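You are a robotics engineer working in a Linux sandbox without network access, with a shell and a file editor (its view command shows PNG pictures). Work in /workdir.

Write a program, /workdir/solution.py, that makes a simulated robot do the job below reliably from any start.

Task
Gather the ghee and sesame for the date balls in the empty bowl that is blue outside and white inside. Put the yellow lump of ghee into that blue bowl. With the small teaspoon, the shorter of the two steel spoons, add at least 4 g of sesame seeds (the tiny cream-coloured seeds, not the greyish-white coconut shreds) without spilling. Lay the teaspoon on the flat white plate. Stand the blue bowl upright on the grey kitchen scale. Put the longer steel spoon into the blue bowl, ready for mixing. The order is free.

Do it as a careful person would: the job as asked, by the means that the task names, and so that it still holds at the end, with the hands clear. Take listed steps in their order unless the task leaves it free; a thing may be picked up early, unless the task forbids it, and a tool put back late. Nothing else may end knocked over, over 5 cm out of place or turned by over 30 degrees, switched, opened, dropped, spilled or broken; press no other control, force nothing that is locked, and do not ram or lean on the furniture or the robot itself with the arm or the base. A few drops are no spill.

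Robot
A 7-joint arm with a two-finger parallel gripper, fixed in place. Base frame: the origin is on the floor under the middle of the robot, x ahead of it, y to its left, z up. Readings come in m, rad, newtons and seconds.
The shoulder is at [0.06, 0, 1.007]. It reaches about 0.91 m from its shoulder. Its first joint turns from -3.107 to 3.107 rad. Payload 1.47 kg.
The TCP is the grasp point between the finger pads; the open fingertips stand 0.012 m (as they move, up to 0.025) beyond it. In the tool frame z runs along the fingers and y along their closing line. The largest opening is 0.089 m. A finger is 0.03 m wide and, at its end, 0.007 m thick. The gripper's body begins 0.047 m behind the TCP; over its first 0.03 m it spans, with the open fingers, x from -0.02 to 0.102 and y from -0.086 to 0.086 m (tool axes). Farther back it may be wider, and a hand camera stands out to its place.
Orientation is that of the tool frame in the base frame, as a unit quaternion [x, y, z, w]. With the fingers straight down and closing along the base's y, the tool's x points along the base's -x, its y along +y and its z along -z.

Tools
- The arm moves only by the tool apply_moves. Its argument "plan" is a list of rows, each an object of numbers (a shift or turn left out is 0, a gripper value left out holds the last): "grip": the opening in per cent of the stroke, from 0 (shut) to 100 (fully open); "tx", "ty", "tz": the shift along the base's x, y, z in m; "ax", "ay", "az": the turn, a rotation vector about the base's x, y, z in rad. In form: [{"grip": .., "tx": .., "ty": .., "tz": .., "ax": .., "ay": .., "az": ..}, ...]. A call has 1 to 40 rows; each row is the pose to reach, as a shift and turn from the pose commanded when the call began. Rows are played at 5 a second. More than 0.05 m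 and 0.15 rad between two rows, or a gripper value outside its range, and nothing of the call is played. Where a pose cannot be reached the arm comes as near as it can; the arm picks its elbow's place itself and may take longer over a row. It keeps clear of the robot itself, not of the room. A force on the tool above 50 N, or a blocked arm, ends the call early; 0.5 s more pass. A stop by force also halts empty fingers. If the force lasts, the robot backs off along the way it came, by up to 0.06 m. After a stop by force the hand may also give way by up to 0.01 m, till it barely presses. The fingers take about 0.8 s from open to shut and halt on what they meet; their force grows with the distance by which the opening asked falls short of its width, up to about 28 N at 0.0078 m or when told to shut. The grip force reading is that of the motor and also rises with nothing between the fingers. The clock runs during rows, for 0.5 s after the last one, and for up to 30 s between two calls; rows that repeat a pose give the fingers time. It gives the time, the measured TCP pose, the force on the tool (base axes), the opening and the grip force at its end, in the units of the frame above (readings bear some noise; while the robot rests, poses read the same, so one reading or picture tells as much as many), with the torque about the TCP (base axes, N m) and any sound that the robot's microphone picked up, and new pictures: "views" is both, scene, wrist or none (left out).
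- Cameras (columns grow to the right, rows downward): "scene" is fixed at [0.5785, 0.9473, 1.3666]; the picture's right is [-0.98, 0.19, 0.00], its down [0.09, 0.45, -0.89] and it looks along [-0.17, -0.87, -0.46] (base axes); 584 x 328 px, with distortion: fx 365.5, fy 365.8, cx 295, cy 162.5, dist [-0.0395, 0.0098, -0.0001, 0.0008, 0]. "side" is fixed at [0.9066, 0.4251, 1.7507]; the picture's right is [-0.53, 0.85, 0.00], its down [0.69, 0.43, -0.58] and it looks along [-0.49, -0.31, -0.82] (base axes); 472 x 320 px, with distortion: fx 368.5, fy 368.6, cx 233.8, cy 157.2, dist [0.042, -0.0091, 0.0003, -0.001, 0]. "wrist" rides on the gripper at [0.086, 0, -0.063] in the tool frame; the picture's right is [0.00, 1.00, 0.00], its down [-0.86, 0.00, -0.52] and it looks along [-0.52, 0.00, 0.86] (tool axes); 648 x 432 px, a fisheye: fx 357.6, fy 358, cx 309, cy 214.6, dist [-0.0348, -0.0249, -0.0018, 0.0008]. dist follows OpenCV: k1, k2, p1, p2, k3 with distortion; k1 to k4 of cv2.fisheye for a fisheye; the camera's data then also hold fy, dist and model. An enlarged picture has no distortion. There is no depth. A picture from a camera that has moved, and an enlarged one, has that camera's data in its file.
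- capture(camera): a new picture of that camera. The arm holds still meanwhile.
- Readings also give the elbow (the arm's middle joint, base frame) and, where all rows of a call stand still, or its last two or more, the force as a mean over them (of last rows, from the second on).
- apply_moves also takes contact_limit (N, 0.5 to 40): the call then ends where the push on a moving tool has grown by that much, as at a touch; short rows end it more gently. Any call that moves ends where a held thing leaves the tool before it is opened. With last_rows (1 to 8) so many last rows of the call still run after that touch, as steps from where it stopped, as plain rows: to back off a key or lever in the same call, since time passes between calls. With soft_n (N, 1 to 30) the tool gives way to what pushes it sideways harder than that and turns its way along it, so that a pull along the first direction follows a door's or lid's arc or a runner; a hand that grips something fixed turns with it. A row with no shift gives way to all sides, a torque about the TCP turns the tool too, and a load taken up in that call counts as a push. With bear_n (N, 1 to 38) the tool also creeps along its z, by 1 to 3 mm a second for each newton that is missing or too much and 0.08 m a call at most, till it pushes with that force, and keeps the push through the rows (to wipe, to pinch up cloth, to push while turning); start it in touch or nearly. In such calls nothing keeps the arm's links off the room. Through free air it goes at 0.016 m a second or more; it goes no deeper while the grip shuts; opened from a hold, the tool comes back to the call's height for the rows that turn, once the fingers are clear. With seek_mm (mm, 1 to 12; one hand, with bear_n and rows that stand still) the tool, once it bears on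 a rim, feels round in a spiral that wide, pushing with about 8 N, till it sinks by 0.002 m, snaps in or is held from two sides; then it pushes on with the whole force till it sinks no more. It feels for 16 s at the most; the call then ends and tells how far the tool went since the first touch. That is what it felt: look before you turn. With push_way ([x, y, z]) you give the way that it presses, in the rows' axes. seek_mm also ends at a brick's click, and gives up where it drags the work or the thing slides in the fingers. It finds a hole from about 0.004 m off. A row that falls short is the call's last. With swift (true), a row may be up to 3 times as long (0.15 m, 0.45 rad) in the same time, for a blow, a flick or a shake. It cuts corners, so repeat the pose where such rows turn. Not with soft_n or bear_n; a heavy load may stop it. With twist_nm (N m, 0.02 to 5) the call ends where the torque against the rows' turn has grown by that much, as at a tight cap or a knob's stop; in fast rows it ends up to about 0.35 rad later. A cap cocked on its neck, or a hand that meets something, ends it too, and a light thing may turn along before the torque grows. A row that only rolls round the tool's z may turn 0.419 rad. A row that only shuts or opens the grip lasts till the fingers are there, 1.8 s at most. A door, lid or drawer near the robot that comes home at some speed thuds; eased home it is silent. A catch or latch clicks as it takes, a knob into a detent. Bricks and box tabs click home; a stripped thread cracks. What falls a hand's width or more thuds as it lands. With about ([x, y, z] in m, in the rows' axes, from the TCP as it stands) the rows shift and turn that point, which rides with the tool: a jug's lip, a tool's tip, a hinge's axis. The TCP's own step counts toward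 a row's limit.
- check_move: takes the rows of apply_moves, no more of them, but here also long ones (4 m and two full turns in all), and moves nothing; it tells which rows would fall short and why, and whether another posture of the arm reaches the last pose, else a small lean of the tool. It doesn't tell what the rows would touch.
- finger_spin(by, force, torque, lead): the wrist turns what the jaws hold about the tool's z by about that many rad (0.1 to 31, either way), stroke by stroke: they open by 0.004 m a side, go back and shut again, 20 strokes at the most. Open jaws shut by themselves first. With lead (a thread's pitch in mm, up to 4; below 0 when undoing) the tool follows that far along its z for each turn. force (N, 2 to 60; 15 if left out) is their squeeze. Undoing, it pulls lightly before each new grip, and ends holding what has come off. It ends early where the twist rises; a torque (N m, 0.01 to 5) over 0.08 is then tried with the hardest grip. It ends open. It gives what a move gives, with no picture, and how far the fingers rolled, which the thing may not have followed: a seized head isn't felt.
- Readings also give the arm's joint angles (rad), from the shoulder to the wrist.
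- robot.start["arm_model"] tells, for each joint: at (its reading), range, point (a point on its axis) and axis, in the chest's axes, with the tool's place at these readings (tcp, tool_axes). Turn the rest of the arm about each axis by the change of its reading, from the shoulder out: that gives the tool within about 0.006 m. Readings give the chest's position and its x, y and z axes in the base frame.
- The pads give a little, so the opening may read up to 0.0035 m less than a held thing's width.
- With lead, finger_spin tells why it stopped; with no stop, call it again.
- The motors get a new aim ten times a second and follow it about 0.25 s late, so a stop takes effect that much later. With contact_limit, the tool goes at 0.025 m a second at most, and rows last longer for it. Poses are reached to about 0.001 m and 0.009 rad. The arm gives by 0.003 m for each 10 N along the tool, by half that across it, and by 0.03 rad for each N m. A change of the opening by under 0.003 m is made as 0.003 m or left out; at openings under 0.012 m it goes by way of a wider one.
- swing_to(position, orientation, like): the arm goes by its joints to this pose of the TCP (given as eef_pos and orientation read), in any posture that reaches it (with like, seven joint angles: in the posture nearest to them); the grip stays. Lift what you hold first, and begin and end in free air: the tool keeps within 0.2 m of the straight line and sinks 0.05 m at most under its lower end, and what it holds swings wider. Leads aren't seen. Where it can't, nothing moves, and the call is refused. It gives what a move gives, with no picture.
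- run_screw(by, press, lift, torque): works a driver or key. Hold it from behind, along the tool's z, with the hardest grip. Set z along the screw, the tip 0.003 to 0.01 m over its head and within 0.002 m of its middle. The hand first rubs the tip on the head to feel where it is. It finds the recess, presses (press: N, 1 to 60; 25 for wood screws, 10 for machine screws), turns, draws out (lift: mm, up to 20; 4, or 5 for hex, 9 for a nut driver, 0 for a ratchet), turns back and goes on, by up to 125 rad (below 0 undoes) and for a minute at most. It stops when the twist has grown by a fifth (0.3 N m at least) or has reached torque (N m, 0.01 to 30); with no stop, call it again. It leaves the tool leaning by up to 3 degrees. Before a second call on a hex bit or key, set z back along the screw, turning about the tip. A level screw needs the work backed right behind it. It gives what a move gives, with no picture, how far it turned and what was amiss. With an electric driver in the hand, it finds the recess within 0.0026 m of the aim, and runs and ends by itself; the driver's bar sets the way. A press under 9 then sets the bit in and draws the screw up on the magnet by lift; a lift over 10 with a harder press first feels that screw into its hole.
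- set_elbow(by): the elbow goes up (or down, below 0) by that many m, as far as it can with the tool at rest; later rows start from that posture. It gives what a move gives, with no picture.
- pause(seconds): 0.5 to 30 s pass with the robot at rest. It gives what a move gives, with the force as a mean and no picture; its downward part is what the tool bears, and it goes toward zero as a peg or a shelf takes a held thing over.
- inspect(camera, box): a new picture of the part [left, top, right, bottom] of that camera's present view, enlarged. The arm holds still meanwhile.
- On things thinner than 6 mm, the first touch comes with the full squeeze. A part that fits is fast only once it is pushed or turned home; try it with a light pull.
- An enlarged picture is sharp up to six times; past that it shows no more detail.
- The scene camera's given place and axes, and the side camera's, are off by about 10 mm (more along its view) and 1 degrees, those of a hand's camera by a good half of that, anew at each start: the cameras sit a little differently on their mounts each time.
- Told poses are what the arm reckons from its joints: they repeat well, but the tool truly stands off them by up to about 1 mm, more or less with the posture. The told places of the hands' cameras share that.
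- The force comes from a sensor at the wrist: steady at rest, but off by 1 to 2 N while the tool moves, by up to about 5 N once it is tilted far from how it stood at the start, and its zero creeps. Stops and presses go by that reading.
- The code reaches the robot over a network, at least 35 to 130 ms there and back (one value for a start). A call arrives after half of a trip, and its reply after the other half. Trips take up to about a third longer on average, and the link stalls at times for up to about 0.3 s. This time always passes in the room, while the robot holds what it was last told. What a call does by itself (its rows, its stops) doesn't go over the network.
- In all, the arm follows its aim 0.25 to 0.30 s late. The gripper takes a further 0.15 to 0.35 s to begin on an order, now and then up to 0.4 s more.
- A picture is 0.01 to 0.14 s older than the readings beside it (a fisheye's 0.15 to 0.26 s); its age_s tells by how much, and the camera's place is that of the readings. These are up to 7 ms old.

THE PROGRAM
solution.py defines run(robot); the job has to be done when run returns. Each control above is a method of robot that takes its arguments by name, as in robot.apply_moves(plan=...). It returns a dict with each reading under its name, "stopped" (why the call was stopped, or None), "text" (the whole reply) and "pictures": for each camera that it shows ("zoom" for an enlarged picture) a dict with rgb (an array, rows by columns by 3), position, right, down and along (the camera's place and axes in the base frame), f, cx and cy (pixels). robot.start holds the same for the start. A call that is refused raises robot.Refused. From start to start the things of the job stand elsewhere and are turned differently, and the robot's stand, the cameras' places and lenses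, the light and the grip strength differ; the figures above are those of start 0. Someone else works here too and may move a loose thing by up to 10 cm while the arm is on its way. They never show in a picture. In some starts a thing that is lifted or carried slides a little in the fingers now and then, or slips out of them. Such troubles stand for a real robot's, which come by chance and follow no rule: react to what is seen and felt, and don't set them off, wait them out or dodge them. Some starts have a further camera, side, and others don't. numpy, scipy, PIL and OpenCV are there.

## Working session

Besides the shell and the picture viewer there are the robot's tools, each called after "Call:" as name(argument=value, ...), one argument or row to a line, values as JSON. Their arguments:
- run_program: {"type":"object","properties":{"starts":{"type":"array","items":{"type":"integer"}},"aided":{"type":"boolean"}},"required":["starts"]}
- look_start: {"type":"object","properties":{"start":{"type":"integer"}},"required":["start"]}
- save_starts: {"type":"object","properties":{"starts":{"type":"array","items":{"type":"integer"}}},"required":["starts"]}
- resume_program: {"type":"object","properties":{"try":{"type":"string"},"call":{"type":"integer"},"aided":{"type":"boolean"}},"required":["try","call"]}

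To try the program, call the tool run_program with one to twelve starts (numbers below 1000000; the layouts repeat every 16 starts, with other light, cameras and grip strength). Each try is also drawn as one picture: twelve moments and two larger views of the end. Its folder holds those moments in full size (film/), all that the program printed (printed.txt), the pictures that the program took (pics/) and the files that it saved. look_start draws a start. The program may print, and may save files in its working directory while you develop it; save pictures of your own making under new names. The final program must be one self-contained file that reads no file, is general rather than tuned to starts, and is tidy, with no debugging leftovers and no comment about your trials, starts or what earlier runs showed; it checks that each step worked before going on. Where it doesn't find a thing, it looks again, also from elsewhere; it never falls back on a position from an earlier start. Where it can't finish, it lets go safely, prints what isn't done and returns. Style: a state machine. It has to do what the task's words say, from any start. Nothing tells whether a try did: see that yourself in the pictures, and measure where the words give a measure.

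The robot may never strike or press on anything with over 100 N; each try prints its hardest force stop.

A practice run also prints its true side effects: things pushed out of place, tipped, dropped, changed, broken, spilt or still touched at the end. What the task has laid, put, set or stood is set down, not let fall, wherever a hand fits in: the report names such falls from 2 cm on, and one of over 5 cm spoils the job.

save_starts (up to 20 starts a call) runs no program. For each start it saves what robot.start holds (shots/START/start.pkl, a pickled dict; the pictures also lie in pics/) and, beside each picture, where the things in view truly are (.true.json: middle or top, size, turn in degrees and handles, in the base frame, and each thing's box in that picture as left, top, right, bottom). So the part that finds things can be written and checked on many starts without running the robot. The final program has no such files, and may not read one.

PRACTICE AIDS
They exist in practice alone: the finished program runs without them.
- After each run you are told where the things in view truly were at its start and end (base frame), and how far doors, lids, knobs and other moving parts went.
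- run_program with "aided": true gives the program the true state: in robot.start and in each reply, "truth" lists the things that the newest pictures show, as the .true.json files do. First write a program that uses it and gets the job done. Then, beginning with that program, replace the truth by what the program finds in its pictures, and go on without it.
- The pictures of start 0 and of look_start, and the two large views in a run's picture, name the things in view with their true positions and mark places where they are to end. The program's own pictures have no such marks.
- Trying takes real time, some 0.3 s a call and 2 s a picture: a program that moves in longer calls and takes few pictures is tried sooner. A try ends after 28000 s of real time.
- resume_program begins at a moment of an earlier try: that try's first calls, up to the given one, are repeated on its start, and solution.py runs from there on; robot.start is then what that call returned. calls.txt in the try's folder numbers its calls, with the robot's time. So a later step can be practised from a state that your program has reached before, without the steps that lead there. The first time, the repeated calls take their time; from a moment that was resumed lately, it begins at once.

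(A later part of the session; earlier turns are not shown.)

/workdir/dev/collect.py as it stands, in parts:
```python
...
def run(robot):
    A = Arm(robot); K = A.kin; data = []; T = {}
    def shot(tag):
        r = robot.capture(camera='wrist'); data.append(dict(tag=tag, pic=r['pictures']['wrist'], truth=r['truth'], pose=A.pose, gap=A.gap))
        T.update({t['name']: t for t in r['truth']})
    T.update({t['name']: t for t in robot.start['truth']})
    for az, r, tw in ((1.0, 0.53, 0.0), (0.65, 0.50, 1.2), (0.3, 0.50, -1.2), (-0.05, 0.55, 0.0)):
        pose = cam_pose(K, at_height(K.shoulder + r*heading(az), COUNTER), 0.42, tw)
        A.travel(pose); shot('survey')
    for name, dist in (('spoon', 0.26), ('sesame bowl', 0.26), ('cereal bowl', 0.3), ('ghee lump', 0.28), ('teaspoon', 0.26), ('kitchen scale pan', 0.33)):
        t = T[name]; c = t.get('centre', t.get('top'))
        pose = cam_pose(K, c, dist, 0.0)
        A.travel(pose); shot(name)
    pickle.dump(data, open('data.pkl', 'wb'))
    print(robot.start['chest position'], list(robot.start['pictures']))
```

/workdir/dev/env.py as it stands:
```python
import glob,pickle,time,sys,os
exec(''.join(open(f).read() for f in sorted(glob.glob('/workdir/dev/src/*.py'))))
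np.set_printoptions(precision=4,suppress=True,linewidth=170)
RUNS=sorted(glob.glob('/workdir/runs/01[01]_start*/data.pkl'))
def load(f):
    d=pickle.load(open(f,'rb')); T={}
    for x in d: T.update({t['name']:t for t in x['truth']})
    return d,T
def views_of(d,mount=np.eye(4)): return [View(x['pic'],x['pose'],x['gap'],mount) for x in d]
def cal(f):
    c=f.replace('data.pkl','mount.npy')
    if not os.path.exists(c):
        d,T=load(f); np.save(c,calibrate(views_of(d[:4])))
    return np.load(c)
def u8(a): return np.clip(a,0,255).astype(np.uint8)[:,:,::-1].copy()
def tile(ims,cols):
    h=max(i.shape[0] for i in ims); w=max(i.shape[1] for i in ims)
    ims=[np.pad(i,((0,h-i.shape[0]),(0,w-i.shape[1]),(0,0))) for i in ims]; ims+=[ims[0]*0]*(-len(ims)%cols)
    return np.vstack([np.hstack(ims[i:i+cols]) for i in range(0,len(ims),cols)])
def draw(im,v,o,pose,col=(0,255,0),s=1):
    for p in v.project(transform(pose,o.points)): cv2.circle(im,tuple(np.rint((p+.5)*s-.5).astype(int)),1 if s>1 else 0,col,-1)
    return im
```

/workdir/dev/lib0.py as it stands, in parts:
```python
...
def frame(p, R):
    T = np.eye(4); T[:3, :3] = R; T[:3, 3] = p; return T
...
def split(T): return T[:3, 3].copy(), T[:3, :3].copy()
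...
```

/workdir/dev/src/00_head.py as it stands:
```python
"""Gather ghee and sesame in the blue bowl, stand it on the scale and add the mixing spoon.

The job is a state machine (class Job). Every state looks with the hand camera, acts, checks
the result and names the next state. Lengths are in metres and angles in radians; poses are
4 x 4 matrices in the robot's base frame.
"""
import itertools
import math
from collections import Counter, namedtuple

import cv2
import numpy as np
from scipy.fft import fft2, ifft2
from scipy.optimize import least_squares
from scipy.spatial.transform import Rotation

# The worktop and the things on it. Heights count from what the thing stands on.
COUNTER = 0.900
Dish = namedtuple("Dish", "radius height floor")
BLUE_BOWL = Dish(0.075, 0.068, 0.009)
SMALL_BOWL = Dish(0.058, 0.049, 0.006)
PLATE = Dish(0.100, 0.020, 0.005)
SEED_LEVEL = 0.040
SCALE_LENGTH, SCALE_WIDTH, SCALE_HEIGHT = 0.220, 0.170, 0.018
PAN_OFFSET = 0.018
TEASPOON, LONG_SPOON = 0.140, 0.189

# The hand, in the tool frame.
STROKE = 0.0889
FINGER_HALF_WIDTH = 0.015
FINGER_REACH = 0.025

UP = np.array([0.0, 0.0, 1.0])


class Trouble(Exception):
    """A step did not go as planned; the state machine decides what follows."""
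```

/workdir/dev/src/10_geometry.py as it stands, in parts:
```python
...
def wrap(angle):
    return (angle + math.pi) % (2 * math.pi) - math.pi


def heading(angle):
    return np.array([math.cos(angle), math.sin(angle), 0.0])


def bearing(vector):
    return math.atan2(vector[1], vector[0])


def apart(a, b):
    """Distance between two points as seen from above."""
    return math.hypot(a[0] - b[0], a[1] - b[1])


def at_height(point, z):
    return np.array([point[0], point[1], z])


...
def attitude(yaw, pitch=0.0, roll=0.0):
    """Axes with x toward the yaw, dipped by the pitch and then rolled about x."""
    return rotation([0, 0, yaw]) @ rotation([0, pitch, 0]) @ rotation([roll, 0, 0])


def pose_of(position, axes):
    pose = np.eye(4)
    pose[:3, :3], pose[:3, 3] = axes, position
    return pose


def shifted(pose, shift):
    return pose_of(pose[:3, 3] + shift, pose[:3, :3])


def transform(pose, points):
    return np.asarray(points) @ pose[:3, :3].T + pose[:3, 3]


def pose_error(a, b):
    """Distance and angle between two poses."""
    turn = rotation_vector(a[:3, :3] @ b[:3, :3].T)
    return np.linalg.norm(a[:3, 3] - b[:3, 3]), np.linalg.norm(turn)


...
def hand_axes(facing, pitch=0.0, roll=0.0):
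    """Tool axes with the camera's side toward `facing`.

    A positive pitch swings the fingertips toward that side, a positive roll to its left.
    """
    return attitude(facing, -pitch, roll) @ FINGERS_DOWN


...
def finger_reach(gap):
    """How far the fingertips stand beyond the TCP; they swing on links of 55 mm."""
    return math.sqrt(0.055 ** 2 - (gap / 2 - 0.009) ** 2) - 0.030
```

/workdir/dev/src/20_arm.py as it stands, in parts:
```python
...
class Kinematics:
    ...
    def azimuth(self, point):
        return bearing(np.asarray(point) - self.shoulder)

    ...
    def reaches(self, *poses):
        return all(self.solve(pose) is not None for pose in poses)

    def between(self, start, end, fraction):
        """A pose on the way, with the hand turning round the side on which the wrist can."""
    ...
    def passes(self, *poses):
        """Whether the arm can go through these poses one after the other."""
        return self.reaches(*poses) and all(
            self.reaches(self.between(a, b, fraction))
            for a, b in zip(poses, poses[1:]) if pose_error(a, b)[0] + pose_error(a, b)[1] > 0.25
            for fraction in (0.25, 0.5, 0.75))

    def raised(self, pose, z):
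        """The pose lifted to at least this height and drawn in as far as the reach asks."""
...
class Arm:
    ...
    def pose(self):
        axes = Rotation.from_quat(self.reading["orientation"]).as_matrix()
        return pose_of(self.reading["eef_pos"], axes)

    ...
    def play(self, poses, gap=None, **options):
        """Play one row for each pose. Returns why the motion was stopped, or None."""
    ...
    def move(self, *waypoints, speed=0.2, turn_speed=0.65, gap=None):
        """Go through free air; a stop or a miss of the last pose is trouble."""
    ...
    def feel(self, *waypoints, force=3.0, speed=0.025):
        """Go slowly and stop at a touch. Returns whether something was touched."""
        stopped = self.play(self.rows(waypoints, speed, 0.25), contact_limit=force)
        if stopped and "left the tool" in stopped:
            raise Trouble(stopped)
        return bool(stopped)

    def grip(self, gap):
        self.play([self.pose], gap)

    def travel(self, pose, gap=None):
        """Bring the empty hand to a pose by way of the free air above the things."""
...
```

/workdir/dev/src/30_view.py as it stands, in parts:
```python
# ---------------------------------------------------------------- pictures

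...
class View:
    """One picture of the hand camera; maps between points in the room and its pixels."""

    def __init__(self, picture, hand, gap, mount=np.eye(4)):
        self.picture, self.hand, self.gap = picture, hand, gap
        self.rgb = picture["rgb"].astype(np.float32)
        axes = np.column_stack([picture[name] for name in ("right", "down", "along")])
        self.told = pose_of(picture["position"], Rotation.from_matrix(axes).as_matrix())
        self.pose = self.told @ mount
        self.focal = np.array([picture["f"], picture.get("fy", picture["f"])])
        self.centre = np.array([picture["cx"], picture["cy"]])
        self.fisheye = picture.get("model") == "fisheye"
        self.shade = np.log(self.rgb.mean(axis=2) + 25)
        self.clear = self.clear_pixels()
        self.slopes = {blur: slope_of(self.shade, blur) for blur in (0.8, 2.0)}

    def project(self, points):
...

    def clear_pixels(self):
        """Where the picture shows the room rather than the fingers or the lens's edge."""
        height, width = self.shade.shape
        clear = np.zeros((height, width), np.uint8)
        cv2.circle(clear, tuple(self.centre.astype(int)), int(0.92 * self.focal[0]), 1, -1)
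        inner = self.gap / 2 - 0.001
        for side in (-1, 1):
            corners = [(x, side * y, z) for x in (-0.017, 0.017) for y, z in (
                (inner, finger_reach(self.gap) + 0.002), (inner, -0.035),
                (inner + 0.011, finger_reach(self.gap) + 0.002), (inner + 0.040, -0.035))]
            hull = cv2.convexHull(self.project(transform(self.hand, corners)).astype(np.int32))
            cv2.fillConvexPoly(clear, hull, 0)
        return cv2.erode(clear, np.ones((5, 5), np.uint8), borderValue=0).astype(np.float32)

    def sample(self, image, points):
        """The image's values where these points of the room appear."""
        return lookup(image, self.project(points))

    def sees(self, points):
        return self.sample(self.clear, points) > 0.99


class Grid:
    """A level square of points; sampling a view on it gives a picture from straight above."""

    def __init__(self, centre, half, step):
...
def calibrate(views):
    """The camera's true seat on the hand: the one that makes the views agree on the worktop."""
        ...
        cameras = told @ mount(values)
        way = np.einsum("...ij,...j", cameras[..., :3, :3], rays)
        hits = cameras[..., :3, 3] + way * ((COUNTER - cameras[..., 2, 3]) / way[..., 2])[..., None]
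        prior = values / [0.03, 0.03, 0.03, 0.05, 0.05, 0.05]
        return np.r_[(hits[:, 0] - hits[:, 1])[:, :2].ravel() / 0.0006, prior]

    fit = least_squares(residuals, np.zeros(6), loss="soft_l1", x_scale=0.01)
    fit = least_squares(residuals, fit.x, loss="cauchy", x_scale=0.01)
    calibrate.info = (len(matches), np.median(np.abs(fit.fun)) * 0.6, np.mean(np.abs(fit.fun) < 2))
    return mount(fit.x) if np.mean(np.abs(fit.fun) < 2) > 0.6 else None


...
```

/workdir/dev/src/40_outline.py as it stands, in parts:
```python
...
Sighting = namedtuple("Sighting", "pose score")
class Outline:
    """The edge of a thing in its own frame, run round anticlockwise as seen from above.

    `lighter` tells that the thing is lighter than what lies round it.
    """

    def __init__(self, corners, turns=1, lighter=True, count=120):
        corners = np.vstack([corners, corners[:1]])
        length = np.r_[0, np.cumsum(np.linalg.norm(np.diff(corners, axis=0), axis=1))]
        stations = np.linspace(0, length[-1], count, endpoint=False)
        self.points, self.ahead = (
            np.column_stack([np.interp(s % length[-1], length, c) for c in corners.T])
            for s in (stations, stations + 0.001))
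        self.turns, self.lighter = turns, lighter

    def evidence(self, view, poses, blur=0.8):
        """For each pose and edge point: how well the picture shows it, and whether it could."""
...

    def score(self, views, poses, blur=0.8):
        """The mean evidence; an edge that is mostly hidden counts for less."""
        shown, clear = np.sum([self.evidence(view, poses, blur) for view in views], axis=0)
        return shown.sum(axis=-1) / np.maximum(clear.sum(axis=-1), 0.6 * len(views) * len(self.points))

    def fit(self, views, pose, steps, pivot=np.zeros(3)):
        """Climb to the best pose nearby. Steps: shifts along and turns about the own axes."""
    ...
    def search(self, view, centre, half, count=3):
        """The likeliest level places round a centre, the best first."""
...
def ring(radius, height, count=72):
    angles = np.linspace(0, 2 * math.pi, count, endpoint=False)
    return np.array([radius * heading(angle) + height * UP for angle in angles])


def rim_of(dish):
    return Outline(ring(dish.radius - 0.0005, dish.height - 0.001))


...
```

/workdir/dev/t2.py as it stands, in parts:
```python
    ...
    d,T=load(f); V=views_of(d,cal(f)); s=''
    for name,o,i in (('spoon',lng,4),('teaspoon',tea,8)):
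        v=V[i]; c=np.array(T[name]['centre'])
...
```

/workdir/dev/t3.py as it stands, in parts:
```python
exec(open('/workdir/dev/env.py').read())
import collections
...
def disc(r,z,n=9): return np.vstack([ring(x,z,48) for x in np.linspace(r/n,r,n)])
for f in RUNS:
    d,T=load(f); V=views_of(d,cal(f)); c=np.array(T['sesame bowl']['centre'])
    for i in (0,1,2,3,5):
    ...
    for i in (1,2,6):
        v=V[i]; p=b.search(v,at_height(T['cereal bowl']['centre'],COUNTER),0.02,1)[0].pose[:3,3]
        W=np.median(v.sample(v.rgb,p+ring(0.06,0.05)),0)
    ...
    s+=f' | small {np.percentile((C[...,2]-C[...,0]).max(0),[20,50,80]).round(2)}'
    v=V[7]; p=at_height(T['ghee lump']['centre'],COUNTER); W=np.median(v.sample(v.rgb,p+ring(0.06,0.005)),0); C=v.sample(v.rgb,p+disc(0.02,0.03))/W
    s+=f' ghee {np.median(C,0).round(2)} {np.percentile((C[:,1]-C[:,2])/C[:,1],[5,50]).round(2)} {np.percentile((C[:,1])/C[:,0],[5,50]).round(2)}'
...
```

```bash
cd /workdir && python3 - <<'E'
s=open('dev/src/40_outline.py').read()
s=s[:s.index('def rim_of(dish):')]
s=s.replace('''    def score(self, views, poses, blur=0.8):
        """The mean evidence; an edge that is mostly hidden counts for less."""
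        shown, clear = np.sum([self.evidence(view, poses, blur) for view in views], axis=0)
        return shown.sum(axis=-1) / np.maximum(clear.sum(axis=-1), 0.6 * len(views) * len(self.points))
''','''    def score(self, views, poses, blur=0.8):
        """The mean evidence; an edge that is mostly hidden counts for less."""
        shown, clear = np.mean([self.evidence(view, poses, blur) for view in views], axis=0)
        return shown.mean(axis=-1) / np.maximum(clear.mean(axis=-1), self.least)
''')
s=s.replace('''    `lighter` tells that the thing is lighter than what lies round it.
''','''    `lighter` tells that the thing is lighter than what lies round it, `least` how much of
    the edge has to be in view for a full score.
''')
s=s.replace("turns=1, lighter=True, count=120):","turns=1, lighter=True, least=0.5, count=120):").replace("self.turns, self.lighter = turns, lighter","self.turns, self.lighter, self.least = turns, lighter, least")
s+='''def disc(radius, height):
    return np.vstack([ring(r, height, 48) for r in np.linspace(radius / 8, radius, 8)])


'''
open('dev/src/40_outline.py','w').write(s)

s=open('dev/src/30_view.py').read()
s=s.replace('''    def __init__(self, picture, hand, gap, mount=np.eye(4)):
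        self.picture, self.hand, self.gap = picture, hand, gap
        self.rgb = picture["rgb"].astype(np.float32)
''','''    def __init__(self, picture, hand, gap, mount=np.eye(4), cast=np.ones(3)):
        self.picture, self.hand, self.gap = picture, hand, gap
        self.rgb = (picture["rgb"] / cast).astype(np.float32)
''')
a=s.index('    def clear_pixels'); b=s.index('    def sample')
s=s[:a]+'''    def clear_pixels(self):
        """Where the picture shows the room rather than its own border or the lens's."""
        clear = np.zeros(self.shade.shape, np.float32)
        cv2.circle(clear, tuple(self.centre.astype(int)), int(0.92 * self.focal[0]), 1, -1)
        return cv2.erode(clear, np.ones((5, 5)), borderValue=0)

    def hide(self, points):
        """Pass over the part of the picture that a body round these points covers."""
        pixels = np.clip(self.project(points), -4000, 4000).astype(np.int32)
        cv2.fillConvexPoly(self.clear, cv2.convexHull(pixels), 0)

'''+s[b:]
s=s.replace('''        self.slopes = {blur''','''        for finger in finger_points(gap, margin=0.002):
            self.hide(transform(hand, finger))
        self.slopes = {blur''')
s=s.replace("self.picture, self.hand, self.gap = picture, hand, gap","self.picture = picture")
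s=s.replace('''    def sees(self, points):
        return self.sample(self.clear, points) > 0.99
''','''    def sees(self, points):
        return self.sample(self.clear, points) > 0.99

    def colours(self, points):
        """The colours of those points that are in view."""
        return self.sample(self.rgb, points)[self.sees(points)]
''')
s=s.replace("    calibrate.info = (len(matches), np.median(np.abs(fit.fun)) * 0.6, np.mean(np.abs(fit.fun) < 2))\n","")
s+='''def colour_cast(views):
    """How the camera shows white, taken from the lightest surfaces that are not burnt out."""
    colours = np.vstack([view.rgb[::3, ::3].reshape(-1, 3) for view in views])
    colours = colours[colours.max(axis=1) < 245]
    white = np.median(colours[colours.min(axis=1) > np.percentile(colours.min(axis=1), 96)], axis=0)
    return white / white.mean()


'''
open('dev/src/30_view.py','w').write(s)

s=open('dev/src/10_geometry.py').read()
s+='''def finger_points(gap, margin=0.0):
    """Corners of each of the two fingers in the tool frame."""
    tip, half = finger_reach(gap) + margin, FINGER_HALF_WIDTH + margin
    profile = ((-margin, tip), (0.007 + margin, tip), (0.022 + margin, -0.005),
               (0.040 + margin, -0.035), (-margin, -0.035))
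    return np.array([[(x, side * (gap / 2 + y), z) for x in (-half, 0, half) for y, z in profile]
                     for side in (-1, 1)])


def hand_points(gap):
    """Points on the fingers and on the underside of the hand, in the tool frame."""
    body = [(x, y, -0.047) for x in np.linspace(-0.02, 0.102, 5)
            for y in np.linspace(-1, 1, 5) * (0.075 if x < 0.03 else 0.04)]
    return np.vstack([*finger_points(gap), body])


'''
open('dev/src/10_geometry.py','w').write(s)
E
cat > dev/src/50_things.py <<'E'
# ---------------------------------------------------------------- the things

class Thing:
    """Something on the worktop. Its pose is where it was last seen, or None.

    `find` looks for it round a centre that lies at the height of its foot, `body` holds points
    on its surface and `clearance` tells how far points keep from it.
    """

    def __init__(self, name):
        self.name, self.pose = name, None

    @property
    def position(self):
        return self.pose[:3, 3]

    def find(self, view, centre, half):
        for sighting in self.outline.search(view, centre, half):
            if sighting.score > self.convincing and self.looks_right(view, sighting.pose):
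                return sighting
        return None


class Dish(Thing):
    convincing = 0.5

    def __init__(self, name, radius, height, floor):
        super().__init__(name)
        self.radius, self.height, self.floor = radius, height, floor
        self.outline = Outline(ring(radius - 0.0005, height - 0.001), least=0.4)
        self.body = np.vstack([ring(share * radius, level * height, 16)
                               for share, level in ((0.5, 0), (0.7, 0.3), (0.85, 0.52), (1, 1))])

    def clearance(self, points):
        local = points - self.position
        return np.maximum(np.hypot(local[..., 0], local[..., 1]) - self.radius,
                          local[..., 2] - self.height)


class Plate(Dish):
    def __init__(self):
        super().__init__("plate", 0.100, 0.020, 0.005)

    def looks_right(self, view, pose):
        """White from its brim to well inside."""
        inner, brim = (view.colours(transform(pose, ring(r, 0.012))) for r in (0.055, 0.09))
        return min(len(inner), len(brim)) > 8 and np.median(inner) > 0.7 * np.median(brim) > 60


class BlueBowl(Dish):
    def __init__(self):
        super().__init__("blue bowl", 0.075, 0.068, 0.009)

    def looks_right(self, view, pose):
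        """Blue along its rim."""
        rings = transform(pose, [ring(r, self.height) for r in np.arange(0.072, 0.082, 0.001)])
        red, _, blue = np.moveaxis(view.sample(view.rgb, rings), -1, 0)
        blueness = ((blue - red) / (blue + red + 20)).max(axis=0)[view.sees(rings).all(axis=0)]
        return len(blueness) > 8 and np.percentile(blueness, 75) > 0.1


class SmallBowl(Dish):
    SEED_LEVEL = 0.040

    def __init__(self, name, pose=None):
        super().__init__(name, 0.058, 0.049, 0.006)
        self.pose = pose

    def rims(self, view, centre, half):
        return [rim for rim in self.outline.search(view, centre, half, count=9) if rim.score > 0.4]

    def creaminess(self, view, pose):
        """How warm the content is beside the white rim; zero unless it is light all over."""
        content = view.colours(transform(pose, disc(0.036, self.SEED_LEVEL)))
        rim = view.colours(transform(pose, ring(0.055, self.height - 0.001)))
        if len(content) < 100 or len(rim) < 20:
            return 0.0
        content = content / np.percentile(rim, 80, axis=0)
        red, green, blue = np.median(content, axis=0)
        return (red - blue) / green if np.percentile(content.mean(axis=1), 30) > 0.8 else 0.0

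    def find(self, view, centre, half):
        """The small bowl that holds the sesame; the score tells how creamy its content is."""
        bowls = [Sighting(rim.pose, self.creaminess(view, rim.pose))
                 for rim in self.rims(view, centre, half)]
        return max((bowl for bowl in bowls if bowl.score > 0.08), key=lambda b: b.score, default=None)


class Scale(Thing):
    """Its x runs from the display toward the far end."""

    HALF = np.array([0.110, 0.085])
    height = 0.018
    PAN = np.array([0.015, 0.0, height])
    convincing = 0.5

    def __init__(self):
        super().__init__("scale")
        corners = ring(0.018, self.height, 32) @ attitude(0.01).T
        corners[:, :2] += np.sign(corners[:, :2]) * (self.HALF - 0.018)
        self.outline = Outline(corners, turns=90, least=0.35, count=160)

    def looks_right(self, view, pose):
        """An even grey inside its edge."""
        top = view.colours(transform(pose, self.outline.points * [0.85, 0.85, 1]))
        return len(top) > 20 and np.ptp(np.median(top, axis=0)) < 0.2 * np.median(top)

    def find(self, view, centre, half):
        sighting = super().find(view, centre, half)
        if sighting is None:
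            return None
        poses = [sighting.pose, sighting.pose @ pose_of(np.zeros(3), attitude(math.pi))]
        if self.pose is not None:
            return Sighting(max(poses, key=lambda p: p[:3, 0] @ self.pose[:3, 0]), sighting.score)
        panel = np.array([(x, y, self.height) for x in np.arange(-0.1, -0.06, 0.002)
                          for y in np.arange(-0.065, 0.065, 0.002)])
        ends = [view.colours(transform(pose, panel)) for pose in poses]
        if min(map(len, ends)) < 0.6 * len(panel):
            return None
        darkest = [np.percentile(end.mean(axis=1), 2) for end in ends]
        return Sighting(poses[np.argmin(darkest)], sighting.score)

    def clearance(self, points):
        local = (points - self.position) @ self.pose[:3, :3]
        return np.maximum((np.abs(local[..., :2]) - self.HALF).max(axis=-1),
                          local[..., 2] - self.height)


class Ghee(Thing):
    RADIUS, HEIGHT = 0.028, 0.033

    def __init__(self):
        super().__init__("ghee")
        self.body = np.vstack([ring(self.RADIUS, 0, 12), ring(self.RADIUS, 0.015, 12),
                               ring(0.6 * self.RADIUS, self.HEIGHT, 12)])

    def find(self, view, centre, half):
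        """A round yellow patch of the lump's size."""
        grid = Grid(centre + UP * self.HEIGHT / 2, half + 2 * self.RADIUS, 0.0015)
        red, green, blue = cv2.GaussianBlur(view.sample(view.rgb, grid.points), (0, 0), 1).T
        yellow = ((green - blue > 0.2 * green) & (green > 0.8 * red) & (green > 80)).T
        yellow = (yellow & view.sees(grid.points)).astype(np.uint8)
        yellow = cv2.morphologyEx(yellow, cv2.MORPH_CLOSE, np.ones((3, 3)))
        yellow = cv2.morphologyEx(yellow, cv2.MORPH_OPEN, np.ones((7, 7)))
        found = []
        for contour in cv2.findContours(yellow, cv2.RETR_EXTERNAL, cv2.CHAIN_APPROX_NONE)[0]:
            patch = cv2.fillConvexPoly(np.zeros_like(yellow), cv2.convexHull(contour), 1) > 0
            size = patch.sum() * grid.step ** 2 / (math.pi * self.RADIUS ** 2)
            middle = at_height(grid.points[patch].mean(axis=0), centre[2])
            light = np.percentile(red.T[patch], 25) / np.percentile(red.T[patch], 90)
            if 0.4 < size < 1.7 and light > 0.7 and np.abs(middle - centre).max() < half:
                found.append(Sighting(pose_of(middle, np.eye(3)), min(size, 1 / size) * light))
        return max(found, key=lambda sighting: sighting.score, default=None)


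class Spoon(Thing):
    """Its x runs toward the tip, from the point under its middle where it lies on a top."""

    # Distance from the tip, half width and height of the edge, as shares of the length.
    EDGE = np.array([
        (0.000, 0.025, 0.064), (0.021, 0.054, 0.063), (0.057, 0.079, 0.062), (0.107, 0.098, 0.061),
        (0.164, 0.105, 0.061), (0.214, 0.099, 0.066), (0.264, 0.077, 0.072), (0.300, 0.049, 0.079),
        (0.321, 0.021, 0.084), (0.386, 0.016, 0.093), (0.460, 0.018, 0.087), (0.604, 0.024, 0.057),
        (0.746, 0.031, 0.029), (0.820, 0.033, 0.016), (0.929, 0.035, 0.014), (0.971, 0.032, 0.018),
        (0.993, 0.018, 0.021), (1.000, 0.004, 0.021)])
    convincing = 0.42

    def __init__(self, name, length, grip_share):
        super().__init__(name)
        self.length, self.other = length, None
        left = length * (self.EDGE * [-1, 1, 1] + [0.5, 0, 0])
        corners = np.vstack([left, left[::-1] * [1, -1, 1]])
        self.outline = Outline(corners, turns=90, lighter=False, least=0.6)
        self.held_outline = Outline(corners, lighter=False, least=0.3, count=200)
        self.tip, self.grip = self.spine(0), self.spine(grip_share)
        self.body = np.vstack([self.outline.points[::4], self.spine(0.18) * [1, 1, 0]])

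    def spine(self, share):
        """The point on the middle line at this share of the length from the tip."""
        return self.length * np.array(
            [0.5 - share, 0, np.interp(share, self.EDGE[:, 0], self.EDGE[:, 2])])

    def looks_right(self, view, pose):
        """Of a steel's grey, and not better explained as the other spoon."""
        handle = view.colours(transform(pose, [self.spine(s) for s in np.linspace(0.1, 0.95, 30)]))
        if len(handle) < 5 or np.ptp(np.median(handle, axis=0)) > 0.4 * np.median(handle):
            return False
        rival = self.other.outline.search(view, pose[:3, 3], 0.04, count=1)[0]
        return rival.score < self.outline.score([view], pose)


E
cat > dev/t_find.py <<'E'
exec(open('/workdir/dev/env.py').read())
tea,lng=Spoon('teaspoon',.14,.585),Spoon('spoon',.189,.5); tea.other,lng.other=lng,tea
O={'teaspoon':tea,'spoon':lng,'cereal bowl':BlueBowl(),'side plate':Plate(),'kitchen scale':Scale(),'sesame bowl':SmallBowl('s'),'ghee lump':Ghee()}
res={n:[] for n in O}
for f in RUNS:
    d,T=load(f); cast=colour_cast(views_of(d[:4])); V=[View(x['pic'],x['pose'],x['gap'],cal(f),cast) for x in d]
    for name,o in O.items():
        c=np.array(T[name]['centre']); s=''
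        for i,v in enumerate(V):
            x=o.find(v,at_height(v.pose[:3,3],COUNTER+(.005 if 'ghee' in name else 0)),0.3 if i<4 else 0.2)
            if x is None: s+='   -  '
            else:
                e=apart(x.pose[:3,3],c); bad=e>0.012
                if 'spoon' in name or 'scale' in name: bad|=abs(wrap(bearing(x.pose[:3,0])-math.radians(T[name]['yaw']+(90 if 'scale' in name else 0))))>.1
                s+=f" {x.score*100:2.0f}"+('!!!' if bad else f"e{e*1000:<2.0f}")
        res[name].append(f.split('/')[-2][-3:]+s)
names=list(O)
for k in range(0,7,3):
    print(names[k:k+3])
    for r in zip(*[res[n] for n in names[k:k+3]]): print(' | '.join(r))
E
time python3 dev/t_find.py
```

```text
['teaspoon', 'spoon', 'cereal bowl']
100 65e0  68e1    -     -     -     -     -     -   71e1  68e2  | 100   -     -   64e0  67e1  67e1    -   68e1    -     -     -   | 100   -   87e1  83e2  83e2    -     -   86e1  85e2    -     -  
101 66e1  65e2    -     -     -     -     -     -   65e1  67e1  | 101   -     -   66e1  69e1  67e1    -     -     -     -     -   | 101   -   84e1  86e1    -     -     -   83e0    -     -     -  
102 64e3  62e4  46!!!   -     -     -     -     -   61e4  63e2  | 102   -     -   62e2  61e2  55e1    -   66e1    -     -     -   | 102   -   84e1  77e2  55e6  83e1    -   84e1  83e2    -     -  
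104 63e0  61e2    -     -     -     -     -   68e1  65e1  72e1  | 104   -     -   69e2  69e2  68e1    -     -     -     -     -   | 104   -   84e1  85e1  60e8    -     -   84e1  84e3    -     -  
105 65e1  67e1    -     -     -   46!!!   -     -   65e1  70e1  | 105   -     -   69e1  66e0  62e1  65e1    -     -     -     -   | 105   -   80e1  80e0  66e1    -     -   80e1    -     -     -  
106 67e1  68e1    -     -     -     -     -     -   66e2  68e1  | 106   -     -   71e2  70e0  70e1    -   72e1    -     -     -   | 106   -   85e1  85e1  85e0    -     -   85e0  84e2    -     -  
107 65e2  66e2    -     -     -     -     -     -   67e2  70e2  | 107   -     -   69e1  71e1  70e0    -   70e1    -     -     -   | 107   -   86e1  87e1  86e0    -     -   86e1    -     -     -  
108 68e2  70e2    -     -     -     -     -     -   66e2  74e1  | 108   -     -   73e1  63e2  63e1  69e10 71e1    -     -     -   | 108   -   83e2  82e1  84e1    -     -   85e1  84e3    -     -  
109 67e1  67e0    -     -     -     -     -     -   63e1  70e2  | 109   -     -     -   62e1  66e1    -     -     -     -     -   | 109   -   83e1  82e1  75e2    -     -   82e1    -     -     -  
110 62e0  65e1    -     -     -     -     -     -   65e1  68e1  | 110   -     -   63e2  63e1  63e1    -     -     -     -     -   | 110   -   84e2  84e1    -     -     -   83e1  83e4    -     -  
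111 66e2  62e3    -     -     -     -     -     -   63e3  71e1  | 111   -     -   67e2  67e2  63e1    -   67e2    -     -     -   | 111   -   85e1  85e1    -     -     -   84e1  83e2    -     -  
112 68e1  68e1  44!!!   -     -     -     -     -   65e2  73e1  | 112   -     -   67e0  64e1  58e1    -   69e1    -     -     -   | 112   -   83e1  84e1  85e1    -     -   84e1  84e3    -     -  
113 64e1  64e1    -     -     -     -     -     -   64e0  71e0  | 113   -     -     -   64e1  64e1    -     -     -     -     -   | 113   -   82e1  84e1  85e0    -     -   85e0    -     -     -  
114 65e1  62e2    -     -     -   47!!!   -     -   63e1  66e1  | 114   -     -   63e2  59e3  57e1    -   65e2    -     -     -   | 114   -   75e1  81e1  59e1    -     -   77e1  82e2    -     -  
['side plate', 'kitchen scale', 'sesame bowl']
100 86e1  80e2  87e1  53!!!   -     -   89e1  79e1    -     -   | 100 82e1    -     -     -     -     -     -     -     -   73e1  | 100 23e1    -   25e1  28e1    -   28e2    -     -     -     -  
101 83e1  76e1  89e1    -     -     -   85e1  74e1    -     -   | 101 81e1    -     -     -     -     -     -     -     -   71e0  | 101 20e0    -   22e1  23e1    -   24e1    -     -     -     -  
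102 80e1  77e2  73e3    -     -     -   86e3  76e2    -     -   | 102 77e4    -     -     -     -     -     -     -     -   69e2  | 102 20e2    -   26e2  27e3    -   27e1    -     -     -     -  
104 84e0  77e1  79e2  50!!!   -     -   87e2  76e1  70e1    -   | 104 81e1    -     -     -     -     -     -     -   84e2  70e1  | 104   -     -   29e0  29e0    -   24e1    -     -     -     -  
105 81e0  77e0  85e1    -     -     -     -   70e1    -     -   | 105 75e1    -     -     -     -     -     -     -     -   73e1  | 105   -     -   16e1  22e1  23e0  25e2    -     -     -     -  
106 83e1  85e0  67e2    -     -     -     -   77e1    -     -   | 106 75e1    -     -     -     -     -     -     -     -   71e1  | 106 23e1    -   27e1  25e1  29e1  31e2  30e2    -     -     -  
107 85e2  79e2  90e2    -     -     -     -   77e1  69e1    -   | 107 82e1    -     -     -     -     -     -     -   85e1  72e1  | 107 20e2    -   25e1  26e2    -   27e2  27e3    -     -     -  
108 87e1  87e1  70e1    -     -     -   86e2  78e2    -     -   | 108 83e2  79e3    -     -     -     -     -     -     -   72e1  | 108   -     -   29e2  30e2    -   31e3    -     -     -     -  
109 85e1  80e2  87e1  57!!!   -     -     -   75e1    -     -   | 109 77e1    -     -     -     -     -     -     -     -   73e2  | 109   -     -   24e1  22e1    -   27e2    -     -     -     -  
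110 79e1  82e1    -     -     -     -   84e3  72e2    -     -   | 110 77e2    -     -     -     -     -     -     -     -   72e1  | 110 20e1  22e1  27e1  29e1    -   30e1    -     -     -     -  
111 80e1  84e2  63e2    -     -     -   86e2  77e1    -     -   | 111 78e2    -     -     -     -     -     -     -   81e1  71e2  | 111 19e1  23e1  32e1  24e1  26e0  29e0    -     -     -     -  
112 85e1  85e1  68e1    -     -     -   86e1  74e1    -     -   | 112 80e1  77e3    -     -     -     -     -     -     -   72e1  | 112   -     -   26e1  27e1    -   28e1    -     -     -     -  
113 85e1  79e1  86e1    -     -     -     -   77e0    -     -   | 113 77e0    -     -     -     -     -     -     -     -   73e1  | 113   -     -   29e1  30e1    -   30e1    -     -     -     -  
114 80e1  74e0  83e1    -     -     -   79e2  67e1    -     -   | 114 74e1    -     -     -     -     -     -     -     -   71e0  | 114   -     -     -    8e2    -   16e1    -     -     -     -  
['ghee lump']
100 80e2  82e1    -   76!!!   -     -     -   80e3    -     -  
101 85e2  85e1    -   70!!!   -     -     -   86e2    -     -  
102 82!!! 84e2    -   94!!! 40!!!   -   84e3  83e0    -     -  
104 89e1  89e1  88!!! 84!!!   -     -   80e2  88e2    -     -  
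105 85e2  92e0  45!!! 95!!!   -     -     -   87e1    -     -  
106 79e2  85e0  84e4  68!!!   -     -     -   80e1    -     -  
107 82e3  83e2    -     -     -     -     -   81e3    -     -  
108 83e1  84e0  81e2    -     -     -     -   87e1    -     -  
109 84e3  92e2  44!!!   -     -     -     -   90e3  50!!!   -  
110 79e1  83e1    -     -     -     -   77e2  81e0    -     -  
111 81e3  84e1    -     -     -     -   96e4  86e2    -     -  
112 81e1  87e1  82e2    -     -     -     -   87e1    -     -  
113 82e3  89e2  53e12 68!!!   -     -     -   82e2    -     -  
114 91e2  95e1    -   53!!!   -     -   98e3  95e5    -     -  
real	1m54.013s
user	1m52.977s
sys	0m0.847s
```

```bash
cd /workdir && cat > dev/t4.py <<'E'
exec(open('/workdir/dev/env.py').read())
g=Ghee(); sb=SmallBowl('s'); ims=[]
for f in RUNS:
    d,T=load(f); cast=colour_cast(views_of(d[:4])); V=[View(x['pic'],x['pose'],x['gap'],cal(f),cast) for x in d]
    c=np.array(T['ghee lump']['centre'])
    for i,v in enumerate(V):
        x=g.find(v,at_height(v.pose[:3,3],COUNTER+.005),0.3 if i<4 else 0.2)
        if x and apart(x.pose[:3,3],c)>0.012: ims.append(u8(v.sample(v.rgb,Grid(x.pose[:3,3]+.016*UP,.06,.001).points)))
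    s=''
    for name,z,idx in (('sesame bowl',.04,(0,2,3,5)),('cereal bowl',.02,(1,2,6))):
        for i in idx:
            v=V[i]; b=np.log(v.rgb[...,2]+20); dog=cv2.GaussianBlur(b,(0,0),0.9)-cv2.GaussianBlur(b,(0,0),2.2)
            P=at_height(T[name]['centre'],COUNTER)+disc(.036,z)
            s+=f' {np.median(np.abs(v.sample(dog,P)))*1000:4.1f}'
        s+=' |'
    print(f.split('/')[-2][-3:],s,cast.round(2))
cv2.imwrite('v/m.jpg',tile(ims,12))
E
python3 dev/t4.py
```

```text
100   9.0  8.8  7.9 14.0 |  3.4  2.7  2.3 | [1.05 1.   0.95]
101   7.4  5.3  5.8  9.3 |  3.5  2.9  2.4 | [1.09 0.97 0.93]
102   6.6  6.7  5.4  8.9 |  3.9  3.0  2.4 | [1.05 1.   0.95]
104   7.5  9.0  8.7 13.0 |  4.4  3.7  3.5 | [1.05 1.01 0.94]
105   7.9  5.7  6.5 10.3 |  3.2  2.4  2.1 | [1.08 1.01 0.91]
106   9.2  7.7  8.3 12.4 |  3.4  6.7  2.0 | [1.07 1.   0.93]
107   8.5  7.7  9.1 10.9 |  4.5  6.7  4.2 | [0.98 1.01 1.  ]
108  11.3  9.8  8.3 13.5 |  3.9  2.6  2.4 | [1.05 1.   0.95]
109  10.8  7.1  6.5 10.1 |  3.0  2.7  2.5 | [1.08 1.   0.91]
110   6.7  5.9  5.0  9.2 |  2.8  2.6  2.7 | [1.07 1.01 0.92]
111   8.5  6.5  5.7 11.6 |  2.9  2.3  2.2 | [1.04 1.01 0.95]
112   9.0  6.0  6.7 10.1 |  3.0  3.0  1.9 | [1.1  1.01 0.89]
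113  10.2  9.1  7.8 15.4 |  5.3  4.4  4.1 | [1.08 1.   0.92]
114   6.3  4.9  4.6  8.8 |  3.7  2.0  2.3 | [1.04 1.01 0.96]
```

View /workdir/v/m.jpg

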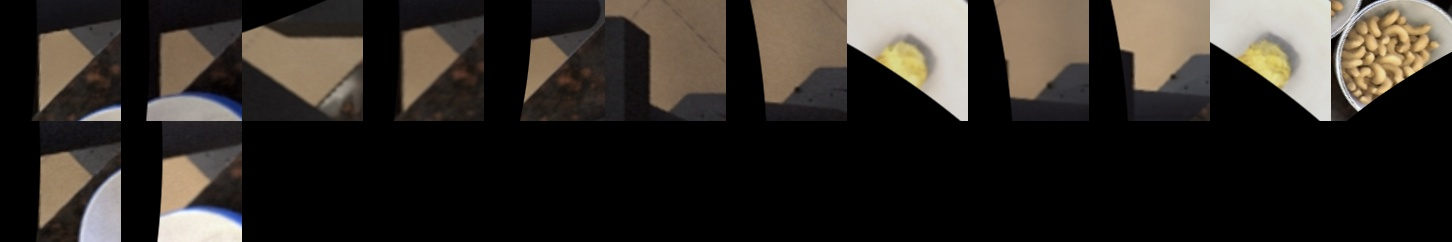

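```bash
cd /workdir && python3 - <<'E'
s=open('dev/src/50_things.py').read()
a=s.index('    def find(self, view, centre, half):\n        """A round yellow'); b=s.index('class Spoon')
s=s[:a]+'''    def find(self, view, centre, half):
        """A round patch of clear yellow and of the lump's size."""
        grid = Grid(centre + UP * self.HEIGHT / 2, half + 2 * self.RADIUS, 0.0015)
        colours = cv2.GaussianBlur(view.sample(view.rgb, grid.points), (0, 0), 1)
        red, green, blue = np.moveaxis(colours + 1, -1, 0)
        yellow = (blue < 0.8 * green) & (green > 0.78 * red) & (green > 80) & view.sees(grid.points)
        yellow = cv2.morphologyEx(yellow.astype(np.uint8), cv2.MORPH_CLOSE, np.ones((3, 3)))
        yellow = cv2.morphologyEx(yellow, cv2.MORPH_OPEN, np.ones((7, 7)))
        found = []
        for contour in cv2.findContours(yellow, cv2.RETR_EXTERNAL, cv2.CHAIN_APPROX_NONE)[0]:
            patch = cv2.fillConvexPoly(np.zeros_like(yellow), cv2.convexHull(contour), 1) > 0
            size = patch.sum() * grid.step ** 2 / (math.pi * self.RADIUS ** 2)
            middle = at_height(grid.points[patch].mean(axis=0), centre[2])
            pure = np.mean(((blue < 0.68 * green) & (green > 0.87 * red))[patch])
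            if 0.5 < size < 1.7 and pure > 0.35 and np.abs(middle - centre).max() < half:
                found.append(Sighting(pose_of(middle, np.eye(3)), min(size, 1 / size)))
        return max(found, key=lambda sighting: sighting.score, default=None)


'''+s[b:]
s=s.replace("    convincing = 0.42","    convincing = 0.48").replace("class Dish(Thing):\n    convincing = 0.5","class Dish(Thing):\n    convincing = 0.58")
s=s.replace('''        """How warm the content is beside the white rim; zero unless it is light all over."""
        content = view.colours(transform(pose, disc(0.036, self.SEED_LEVEL)))
''','''        """How warm and grainy the content is; zero unless it is as light as the white rim."""
        surface = transform(pose, disc(0.036, self.SEED_LEVEL))
        content = view.colours(surface)
''').replace('''        red, green, blue = np.median(content, axis=0)
        return (red - blue) / green if np.percentile(content.mean(axis=1), 30) > 0.8 else 0.0
''','''        if np.percentile(content.mean(axis=1), 30) < 0.8:
            return 0.0
        red, green, blue = np.median(content, axis=0)
        shade = np.log(view.rgb[..., 2] + 20)
        grain = cv2.GaussianBlur(shade, (0, 0), 0.9) - cv2.GaussianBlur(shade, (0, 0), 2.2)
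        return (red - blue) / green + 10 * np.median(np.abs(view.sample(grain, surface)))
''')
open('dev/src/50_things.py','w').write(s)
s=open('dev/src/00_head.py').read()
a=s.index('# The worktop and the things'); b=s.index('# The hand, in the tool frame')
s=s[:a]+'COUNTER = 0.900\n\n'+s[b:]
s=s.replace('FINGER_REACH = 0.025\n','')
open('dev/src/00_head.py','w').write(s)
s=open('dev/src/10_geometry.py').read()
s=s.replace('''def transform(pose, points):''','''def inverse(pose):
    return np.linalg.inv(pose)


def transform(pose, points):''')
open('dev/src/10_geometry.py','w').write(s)
E
cat > dev/src/60_kitchen.py <<'E'
# ---------------------------------------------------------------- looking round

class Eye:
    """The hand camera."""

    def __init__(self, arm):
        self.arm = arm
        self.mount, self.cast = np.eye(4), np.ones(3)
        self.seat = inverse(arm.pose) @ self.view(arm.robot.start["pictures"]["wrist"]).pose

    def view(self, picture):
        return View(picture, self.arm.pose, self.arm.gap, self.mount, self.cast)

    def look(self):
        return self.view(self.arm.robot.capture(camera="wrist")["pictures"]["wrist"])

    def look_from_above(self, point, distance, twist=0.0):
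        """Take the empty hand to where the camera faces the point, and look."""
        for pitch in (0.54, 0.35, 0.7, 0.2, 0.85, 1.0):
            axes = hand_axes(self.arm.kin.azimuth(point) + twist, pitch)
            pose = pose_of(point - axes @ (self.seat[:3, 3] + distance * self.seat[:3, 2]), axes)
            if self.arm.kin.reaches(pose):
                self.arm.travel(pose, STROKE)
                break
        return self.look()

    def calibrate(self, views):
        """Learn the camera's seat and colour cast; returns the views set right."""
        mount = calibrate(views)
        if mount is not None:
            self.mount = mount
        self.cast = colour_cast(views)
        return [View(view.picture, view.hand, view.gap, self.mount, self.cast) for view in views]


class Kitchen:
    """What is known of the worktop: where things stand, and what room they leave."""

    # Views over the worktop: azimuth and distance from the shoulder, and the hand's twist.
    NEAR_VIEWS = ((1.0, 0.53, 0.0), (0.65, 0.50, 1.2), (0.3, 0.50, -1.2), (-0.05, 0.55, 0.0))
    FAR_VIEWS = ((-0.45, 0.55, 0.0), (0.05, 0.70, 0.5), (0.5, 0.38, 0.0), (0.5, 0.68, -0.5),
                 (0.9, 0.70, 0.0), (1.3, 0.50, 0.0))

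    def __init__(self, eye):
        self.eye = eye
        self.plate, self.bowl, self.scale, self.ghee = Plate(), BlueBowl(), Scale(), Ghee()
        self.sesame = SmallBowl("sesame")
        self.teaspoon = Spoon("teaspoon", 0.140, grip_share=0.585)
        self.long_spoon = Spoon("long spoon", 0.189, grip_share=0.5)
        self.teaspoon.other, self.long_spoon.other = self.long_spoon, self.teaspoon
        self.other_bowls = []

    def view_over(self, azimuth, distance, twist):
        point = at_height(self.eye.arm.kin.shoulder + distance * heading(azimuth), COUNTER)
        return self.eye.look_from_above(point, 0.42, twist)

    def survey(self):
        """Look over the worktop and note where each thing shows best."""
        views = self.eye.calibrate([self.view_over(*place) for place in self.NEAR_VIEWS])
        for thing in (self.plate, self.scale, self.bowl, self.sesame, self.ghee,
                      self.teaspoon, self.long_spoon):
            sightings = [self.sight(thing, view, view.pose[:3, 3], 0.3) for view in views]
            best = max(filter(None, sightings), key=lambda s: s.score, default=None)
            thing.pose = best.pose if best else None
        for view in views:
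            for rim in self.sesame.rims(view, at_height(view.pose[:3, 3], COUNTER), 0.3):
                if rim.score > 0.6 and all(apart(rim.pose[:3, 3], dish.position) > 0.08
                                           for dish in self.dishes()):
                    self.other_bowls.append(SmallBowl("small bowl", rim.pose))

    def dishes(self):
        dishes = [self.plate, self.bowl, self.sesame] + self.other_bowls
        return [dish for dish in dishes if dish.pose is not None]

    def support(self, thing, point):
        """The height of what the thing would stand on at this point."""
        if isinstance(thing, (Ghee, Spoon)):
            for dish in (self.plate, self.bowl):
                if dish.pose is not None and apart(point, dish.position) < 0.6 * dish.radius:
                    return dish.position[2] + dish.floor
        if thing is not self.scale and self.scale.pose is not None:
            if self.scale.clearance(at_height(point, COUNTER)) < 0:
                return COUNTER + self.scale.height
        return COUNTER

    def sight(self, thing, view, point, half):
        """Find a thing in a view, at the height of what it stands on there."""
        height = self.support(thing, point) if half < 0.2 else COUNTER
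        sighting = thing.find(view, at_height(point, height), half)
        if sighting:
            found = sighting.pose[:3, 3]
            if abs(self.support(thing, found) - height) > 0.002:
                sighting = thing.find(view, at_height(found, self.support(thing, found)), 0.03)
        return sighting

    def spot(self, thing, view, half=0.13):
        """Look for a thing near its last place. Returns whether it was seen."""
        sighting = self.sight(thing, view, thing.position, half)
        if sighting:
            thing.pose = sighting.pose
        return bool(sighting)

    def seek(self, thing):
        """Look for a thing with the empty hand: over its last place, then everywhere."""
        if thing.pose is not None:
            for distance, twist in ((0.30, 0.0), (0.36, 1.0), (0.36, -1.0)):
                view = self.eye.look_from_above(thing.position, distance, twist)
                if self.spot(thing, view, 0.6 * distance):
                    return
        for place in self.NEAR_VIEWS + self.FAR_VIEWS:
            view = self.view_over(*place)
            sighting = self.sight(thing, view, view.pose[:3, 3], 0.3)
            if sighting:
                thing.pose = sighting.pose
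                return
        thing.pose = None
        raise Trouble(f"the {thing.name} is nowhere to be seen")

    def clearance(self, points, spare=()):
        """How far these points keep from the dishes and the scale, but for those spared."""
        things = [t for t in self.dishes() + [self.scale] if t.pose is not None and t not in spare]
        return min((thing.clearance(points).min() for thing in things), default=1.0)

    def trespass(self, points, spare=()):
        """How far a way through these points leads over the dishes."""
        return sum(np.maximum(dish.radius + 0.04 - np.linalg.norm(
            (points - dish.position)[:, :2], axis=1), 0).mean()
            for dish in self.dishes() if dish not in spare)


E
cat > dev/src/70_hand.py <<'E'
# ---------------------------------------------------------------- taking and carrying

class Hand:
    """Takes, carries and sets down one thing at a time."""

    def __init__(self, arm, eye, kitchen):
        self.arm, self.kin, self.eye, self.kitchen = arm, arm.kin, eye, kitchen
        self.load = None
        self.seat = None
        self.origin = None

    def holding_at(self, pose):
        """The tool's pose that brings the load to this pose."""
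        return pose @ inverse(self.seat)

    @property
    def load_pose(self):
        return self.arm.pose @ self.seat

    def choose(self, options, gap, spare=()):
        """From (cost, poses) options the cheapest that the arm can follow; tight ones cost more."""
        points = hand_points(gap)

        def cost(option):
            room = self.kitchen.clearance(transform(option[1][-1], points), spare)
            return option[0] + 200 * max(0.006 - room, 0)

        for _, poses in sorted(options, key=cost):
            if self.kin.passes(*poses):
                return poses
        raise Trouble("the place is out of reach")

    def approach(self, thing, plan):
        """Hover over a thing and look, till it stays where it was seen. Returns the grasp."""
        if thing.pose is None:
            self.kitchen.seek(thing)
        for _ in range(4):
            before = thing.pose
            hover, grasp = plan()
            self.arm.travel(hover, STROKE)
            if not self.kitchen.spot(thing, self.eye.look()):
                self.kitchen.seek(thing)
                continue
            distance, angle = pose_error(thing.pose, before)
            if distance < 0.012 and angle < 0.12:
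                return thing.pose @ inverse(before) @ grasp
        raise Trouble(f"the {thing.name} was not where it had been seen")

    def reach_in(self, grasp, gap, slack=0.004):
        """Go down to a grasp; a touch may come only within the slack of its end."""
        self.arm.move(drawn_back(grasp, 0.045), gap=gap)
        if self.arm.feel(grasp, force=3.5):
            if pose_error(self.arm.pose, grasp)[0] > slack:
                raise Trouble("the fingers met something on their way down")
            self.arm.move(shifted(self.arm.pose, 0.001 * UP))

    def take(self, thing):
        """Count the thing between the fingers as the load, and lift it a little."""
        self.load, self.origin = thing, self.arm.pose
        self.seat = inverse(self.arm.pose) @ thing.pose
        self.arm.move(self.kin.raised(self.arm.pose, self.arm.position[2] + 0.028), speed=0.06)

    def look_past_load(self):
        view = self.eye.look()
        if not isinstance(self.load, Spoon):
            view.hide(transform(self.load_pose, 1.06 * self.load.body))
        return view

    def route(self, end, spare):
        """Waypoints to a pose that keep the load low, clear of the dishes and not over them."""
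        start = self.arm.pose
        body = transform(self.seat, self.load.body)
        points = np.vstack([body, hand_points(self.arm.gap)])
        aside = heading(bearing(end[:3, 3] - start[:3, 3]) + math.pi / 2)
        options = []
        for lift in (0.028, 0.06, 0.085, 0.11):
            first, last = (self.kin.raised(
                pose, pose[2, 3] + COUNTER + lift - transform(pose, body)[:, 2].min())
                for pose in (start, end))
            for swerve, share in itertools.product(np.linspace(-0.12, 0.12, 9), (0.3, 0.5, 0.7)):
                middle = shifted(self.kin.between(first, last, share), swerve * aside)
                way = np.array([self.kin.between(a, b, fraction) for fraction in np.linspace(0, 1, 7)
                                for a, b in ((first, middle), (middle, last))])
                swept = points @ np.swapaxes(way[:, :3, :3], 1, 2) + way[:, None, :3, 3]
                tight = max(0.012 - self.kitchen.clearance(swept, [self.load]), 0)
                over = self.kitchen.trespass((way @ self.seat)[:, :3, 3], [self.load, *spare])
                cost = 30 * tight + lift + 2 * over + 0.1 * abs(swerve)
                options.append((cost, [first, middle, last, end]))
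        for _, waypoints in sorted(options, key=lambda option: option[0]):
            if self.kin.passes(*waypoints):
                return waypoints
        raise Trouble(f"there is no way for the {self.load.name}")

    def carry(self, end, spare=(), speed=0.12):
        if pose_error(self.arm.pose, end)[0] < 0.02:
            self.arm.move(end, speed=speed)
        else:
            self.arm.move(*self.route(end, spare), speed=speed, turn_speed=0.5)

    def bring(self, target, plan):
        """Carry the load to the first of the planned poses and look at the target from there,
        till it stays where it was seen. Returns the poses, set right by the last look."""
        for _ in range(4):
            before = target.position
            poses = plan()
            self.carry(poses[0], [target])
            self.check_target(target)
            if apart(target.position, before) < 0.01:
                return [shifted(pose, target.position - before) for pose in poses]
        raise Trouble(f"the {target.name} was not where it had been seen")

    def check_target(self, target):
        """Find the target past the load; from higher up and nearer the robot if need be."""
        for _ in range(3):
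            if self.kitchen.spot(target, self.look_past_load()):
                return
            inward = -0.03 * heading(self.kin.azimuth(self.arm.position))
            self.arm.move(self.kin.raised(shifted(self.arm.pose, inward), self.arm.position[2] + 0.045),
                          speed=0.06)
        raise Trouble(f"the {target.name} is not where it was")

    def set_down(self, pose, force, overshoot=0.008):
        """Lower the load till it rests; trouble if that is well above the planned pose."""
        if self.arm.position[2] > pose[2, 3] + 0.025:
            self.arm.move(shifted(pose, 0.02 * UP), speed=0.06)
        self.arm.feel(shifted(pose, -overshoot * UP), force=force, speed=0.015)
        if self.arm.position[2] > pose[2, 3] + 0.015:
            raise Trouble(f"the {self.load.name} met something before it was down")

    def let_go(self, opening=0.016):
        """Open the fingers a little and draw them back."""
        self.load.pose, self.load = self.load_pose, None
        self.arm.grip(self.arm.gap + opening)
        self.arm.move(drawn_back(self.arm.pose, 0.06), speed=0.08)

    def track_spoon(self, view):
        """Find how the spoon now sits in the fingers."""
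        spoon, poses = self.load, []
        for slide, pitch in itertools.product(np.arange(-0.021, 0.022, 0.003),
                                              np.arange(-0.7, 0.71, 0.05)):
            axes = attitude(0, pitch)
            poses.append(pose_of(spoon.grip + axes @ ([slide, 0, 0] - spoon.grip), axes))
        poses = self.load_pose @ np.array(poses)
        guesses = [self.load_pose, poses[spoon.held_outline.score([view], poses, 2.0).argmax()]]
        fits = [spoon.held_outline.fit([view], pose, (0.002, 0, 0, 0.1, 0.04, 0.03), spoon.grip)
                for pose in guesses]
        best = fits[1] if fits[1].score > fits[0].score + 0.03 else fits[0]
        if best.score > 0.3:
            self.seat = inverse(self.arm.pose) @ best.pose
        return best.score > 0.3


E
python3 - <<'E'
s=open('/workdir/dev/src/10_geometry.py').read()
s=s.replace('''def inverse(pose):''','''def drawn_back(pose, distance):
    """The tool's pose moved back along its fingers."""
    return shifted(pose, -distance * pose[:3, 2])


def inverse(pose):''')
open('/workdir/dev/src/10_geometry.py','w').write(s)
s=open('/workdir/dev/src/30_view.py').read()
s=s.replace("        self.picture = picture\n","        self.picture, self.hand, self.gap = picture, hand, gap\n")
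open('/workdir/dev/src/30_view.py','w').write(s)
s=open('/workdir/dev/src/20_arm.py').read()
s=s.replace('''        self.play([self.pose], gap)
''','''        self.play([self.pose] * 2, gap)
''')
open('/workdir/dev/src/20_arm.py','w').write(s)
E
```

```text
(no output)
```

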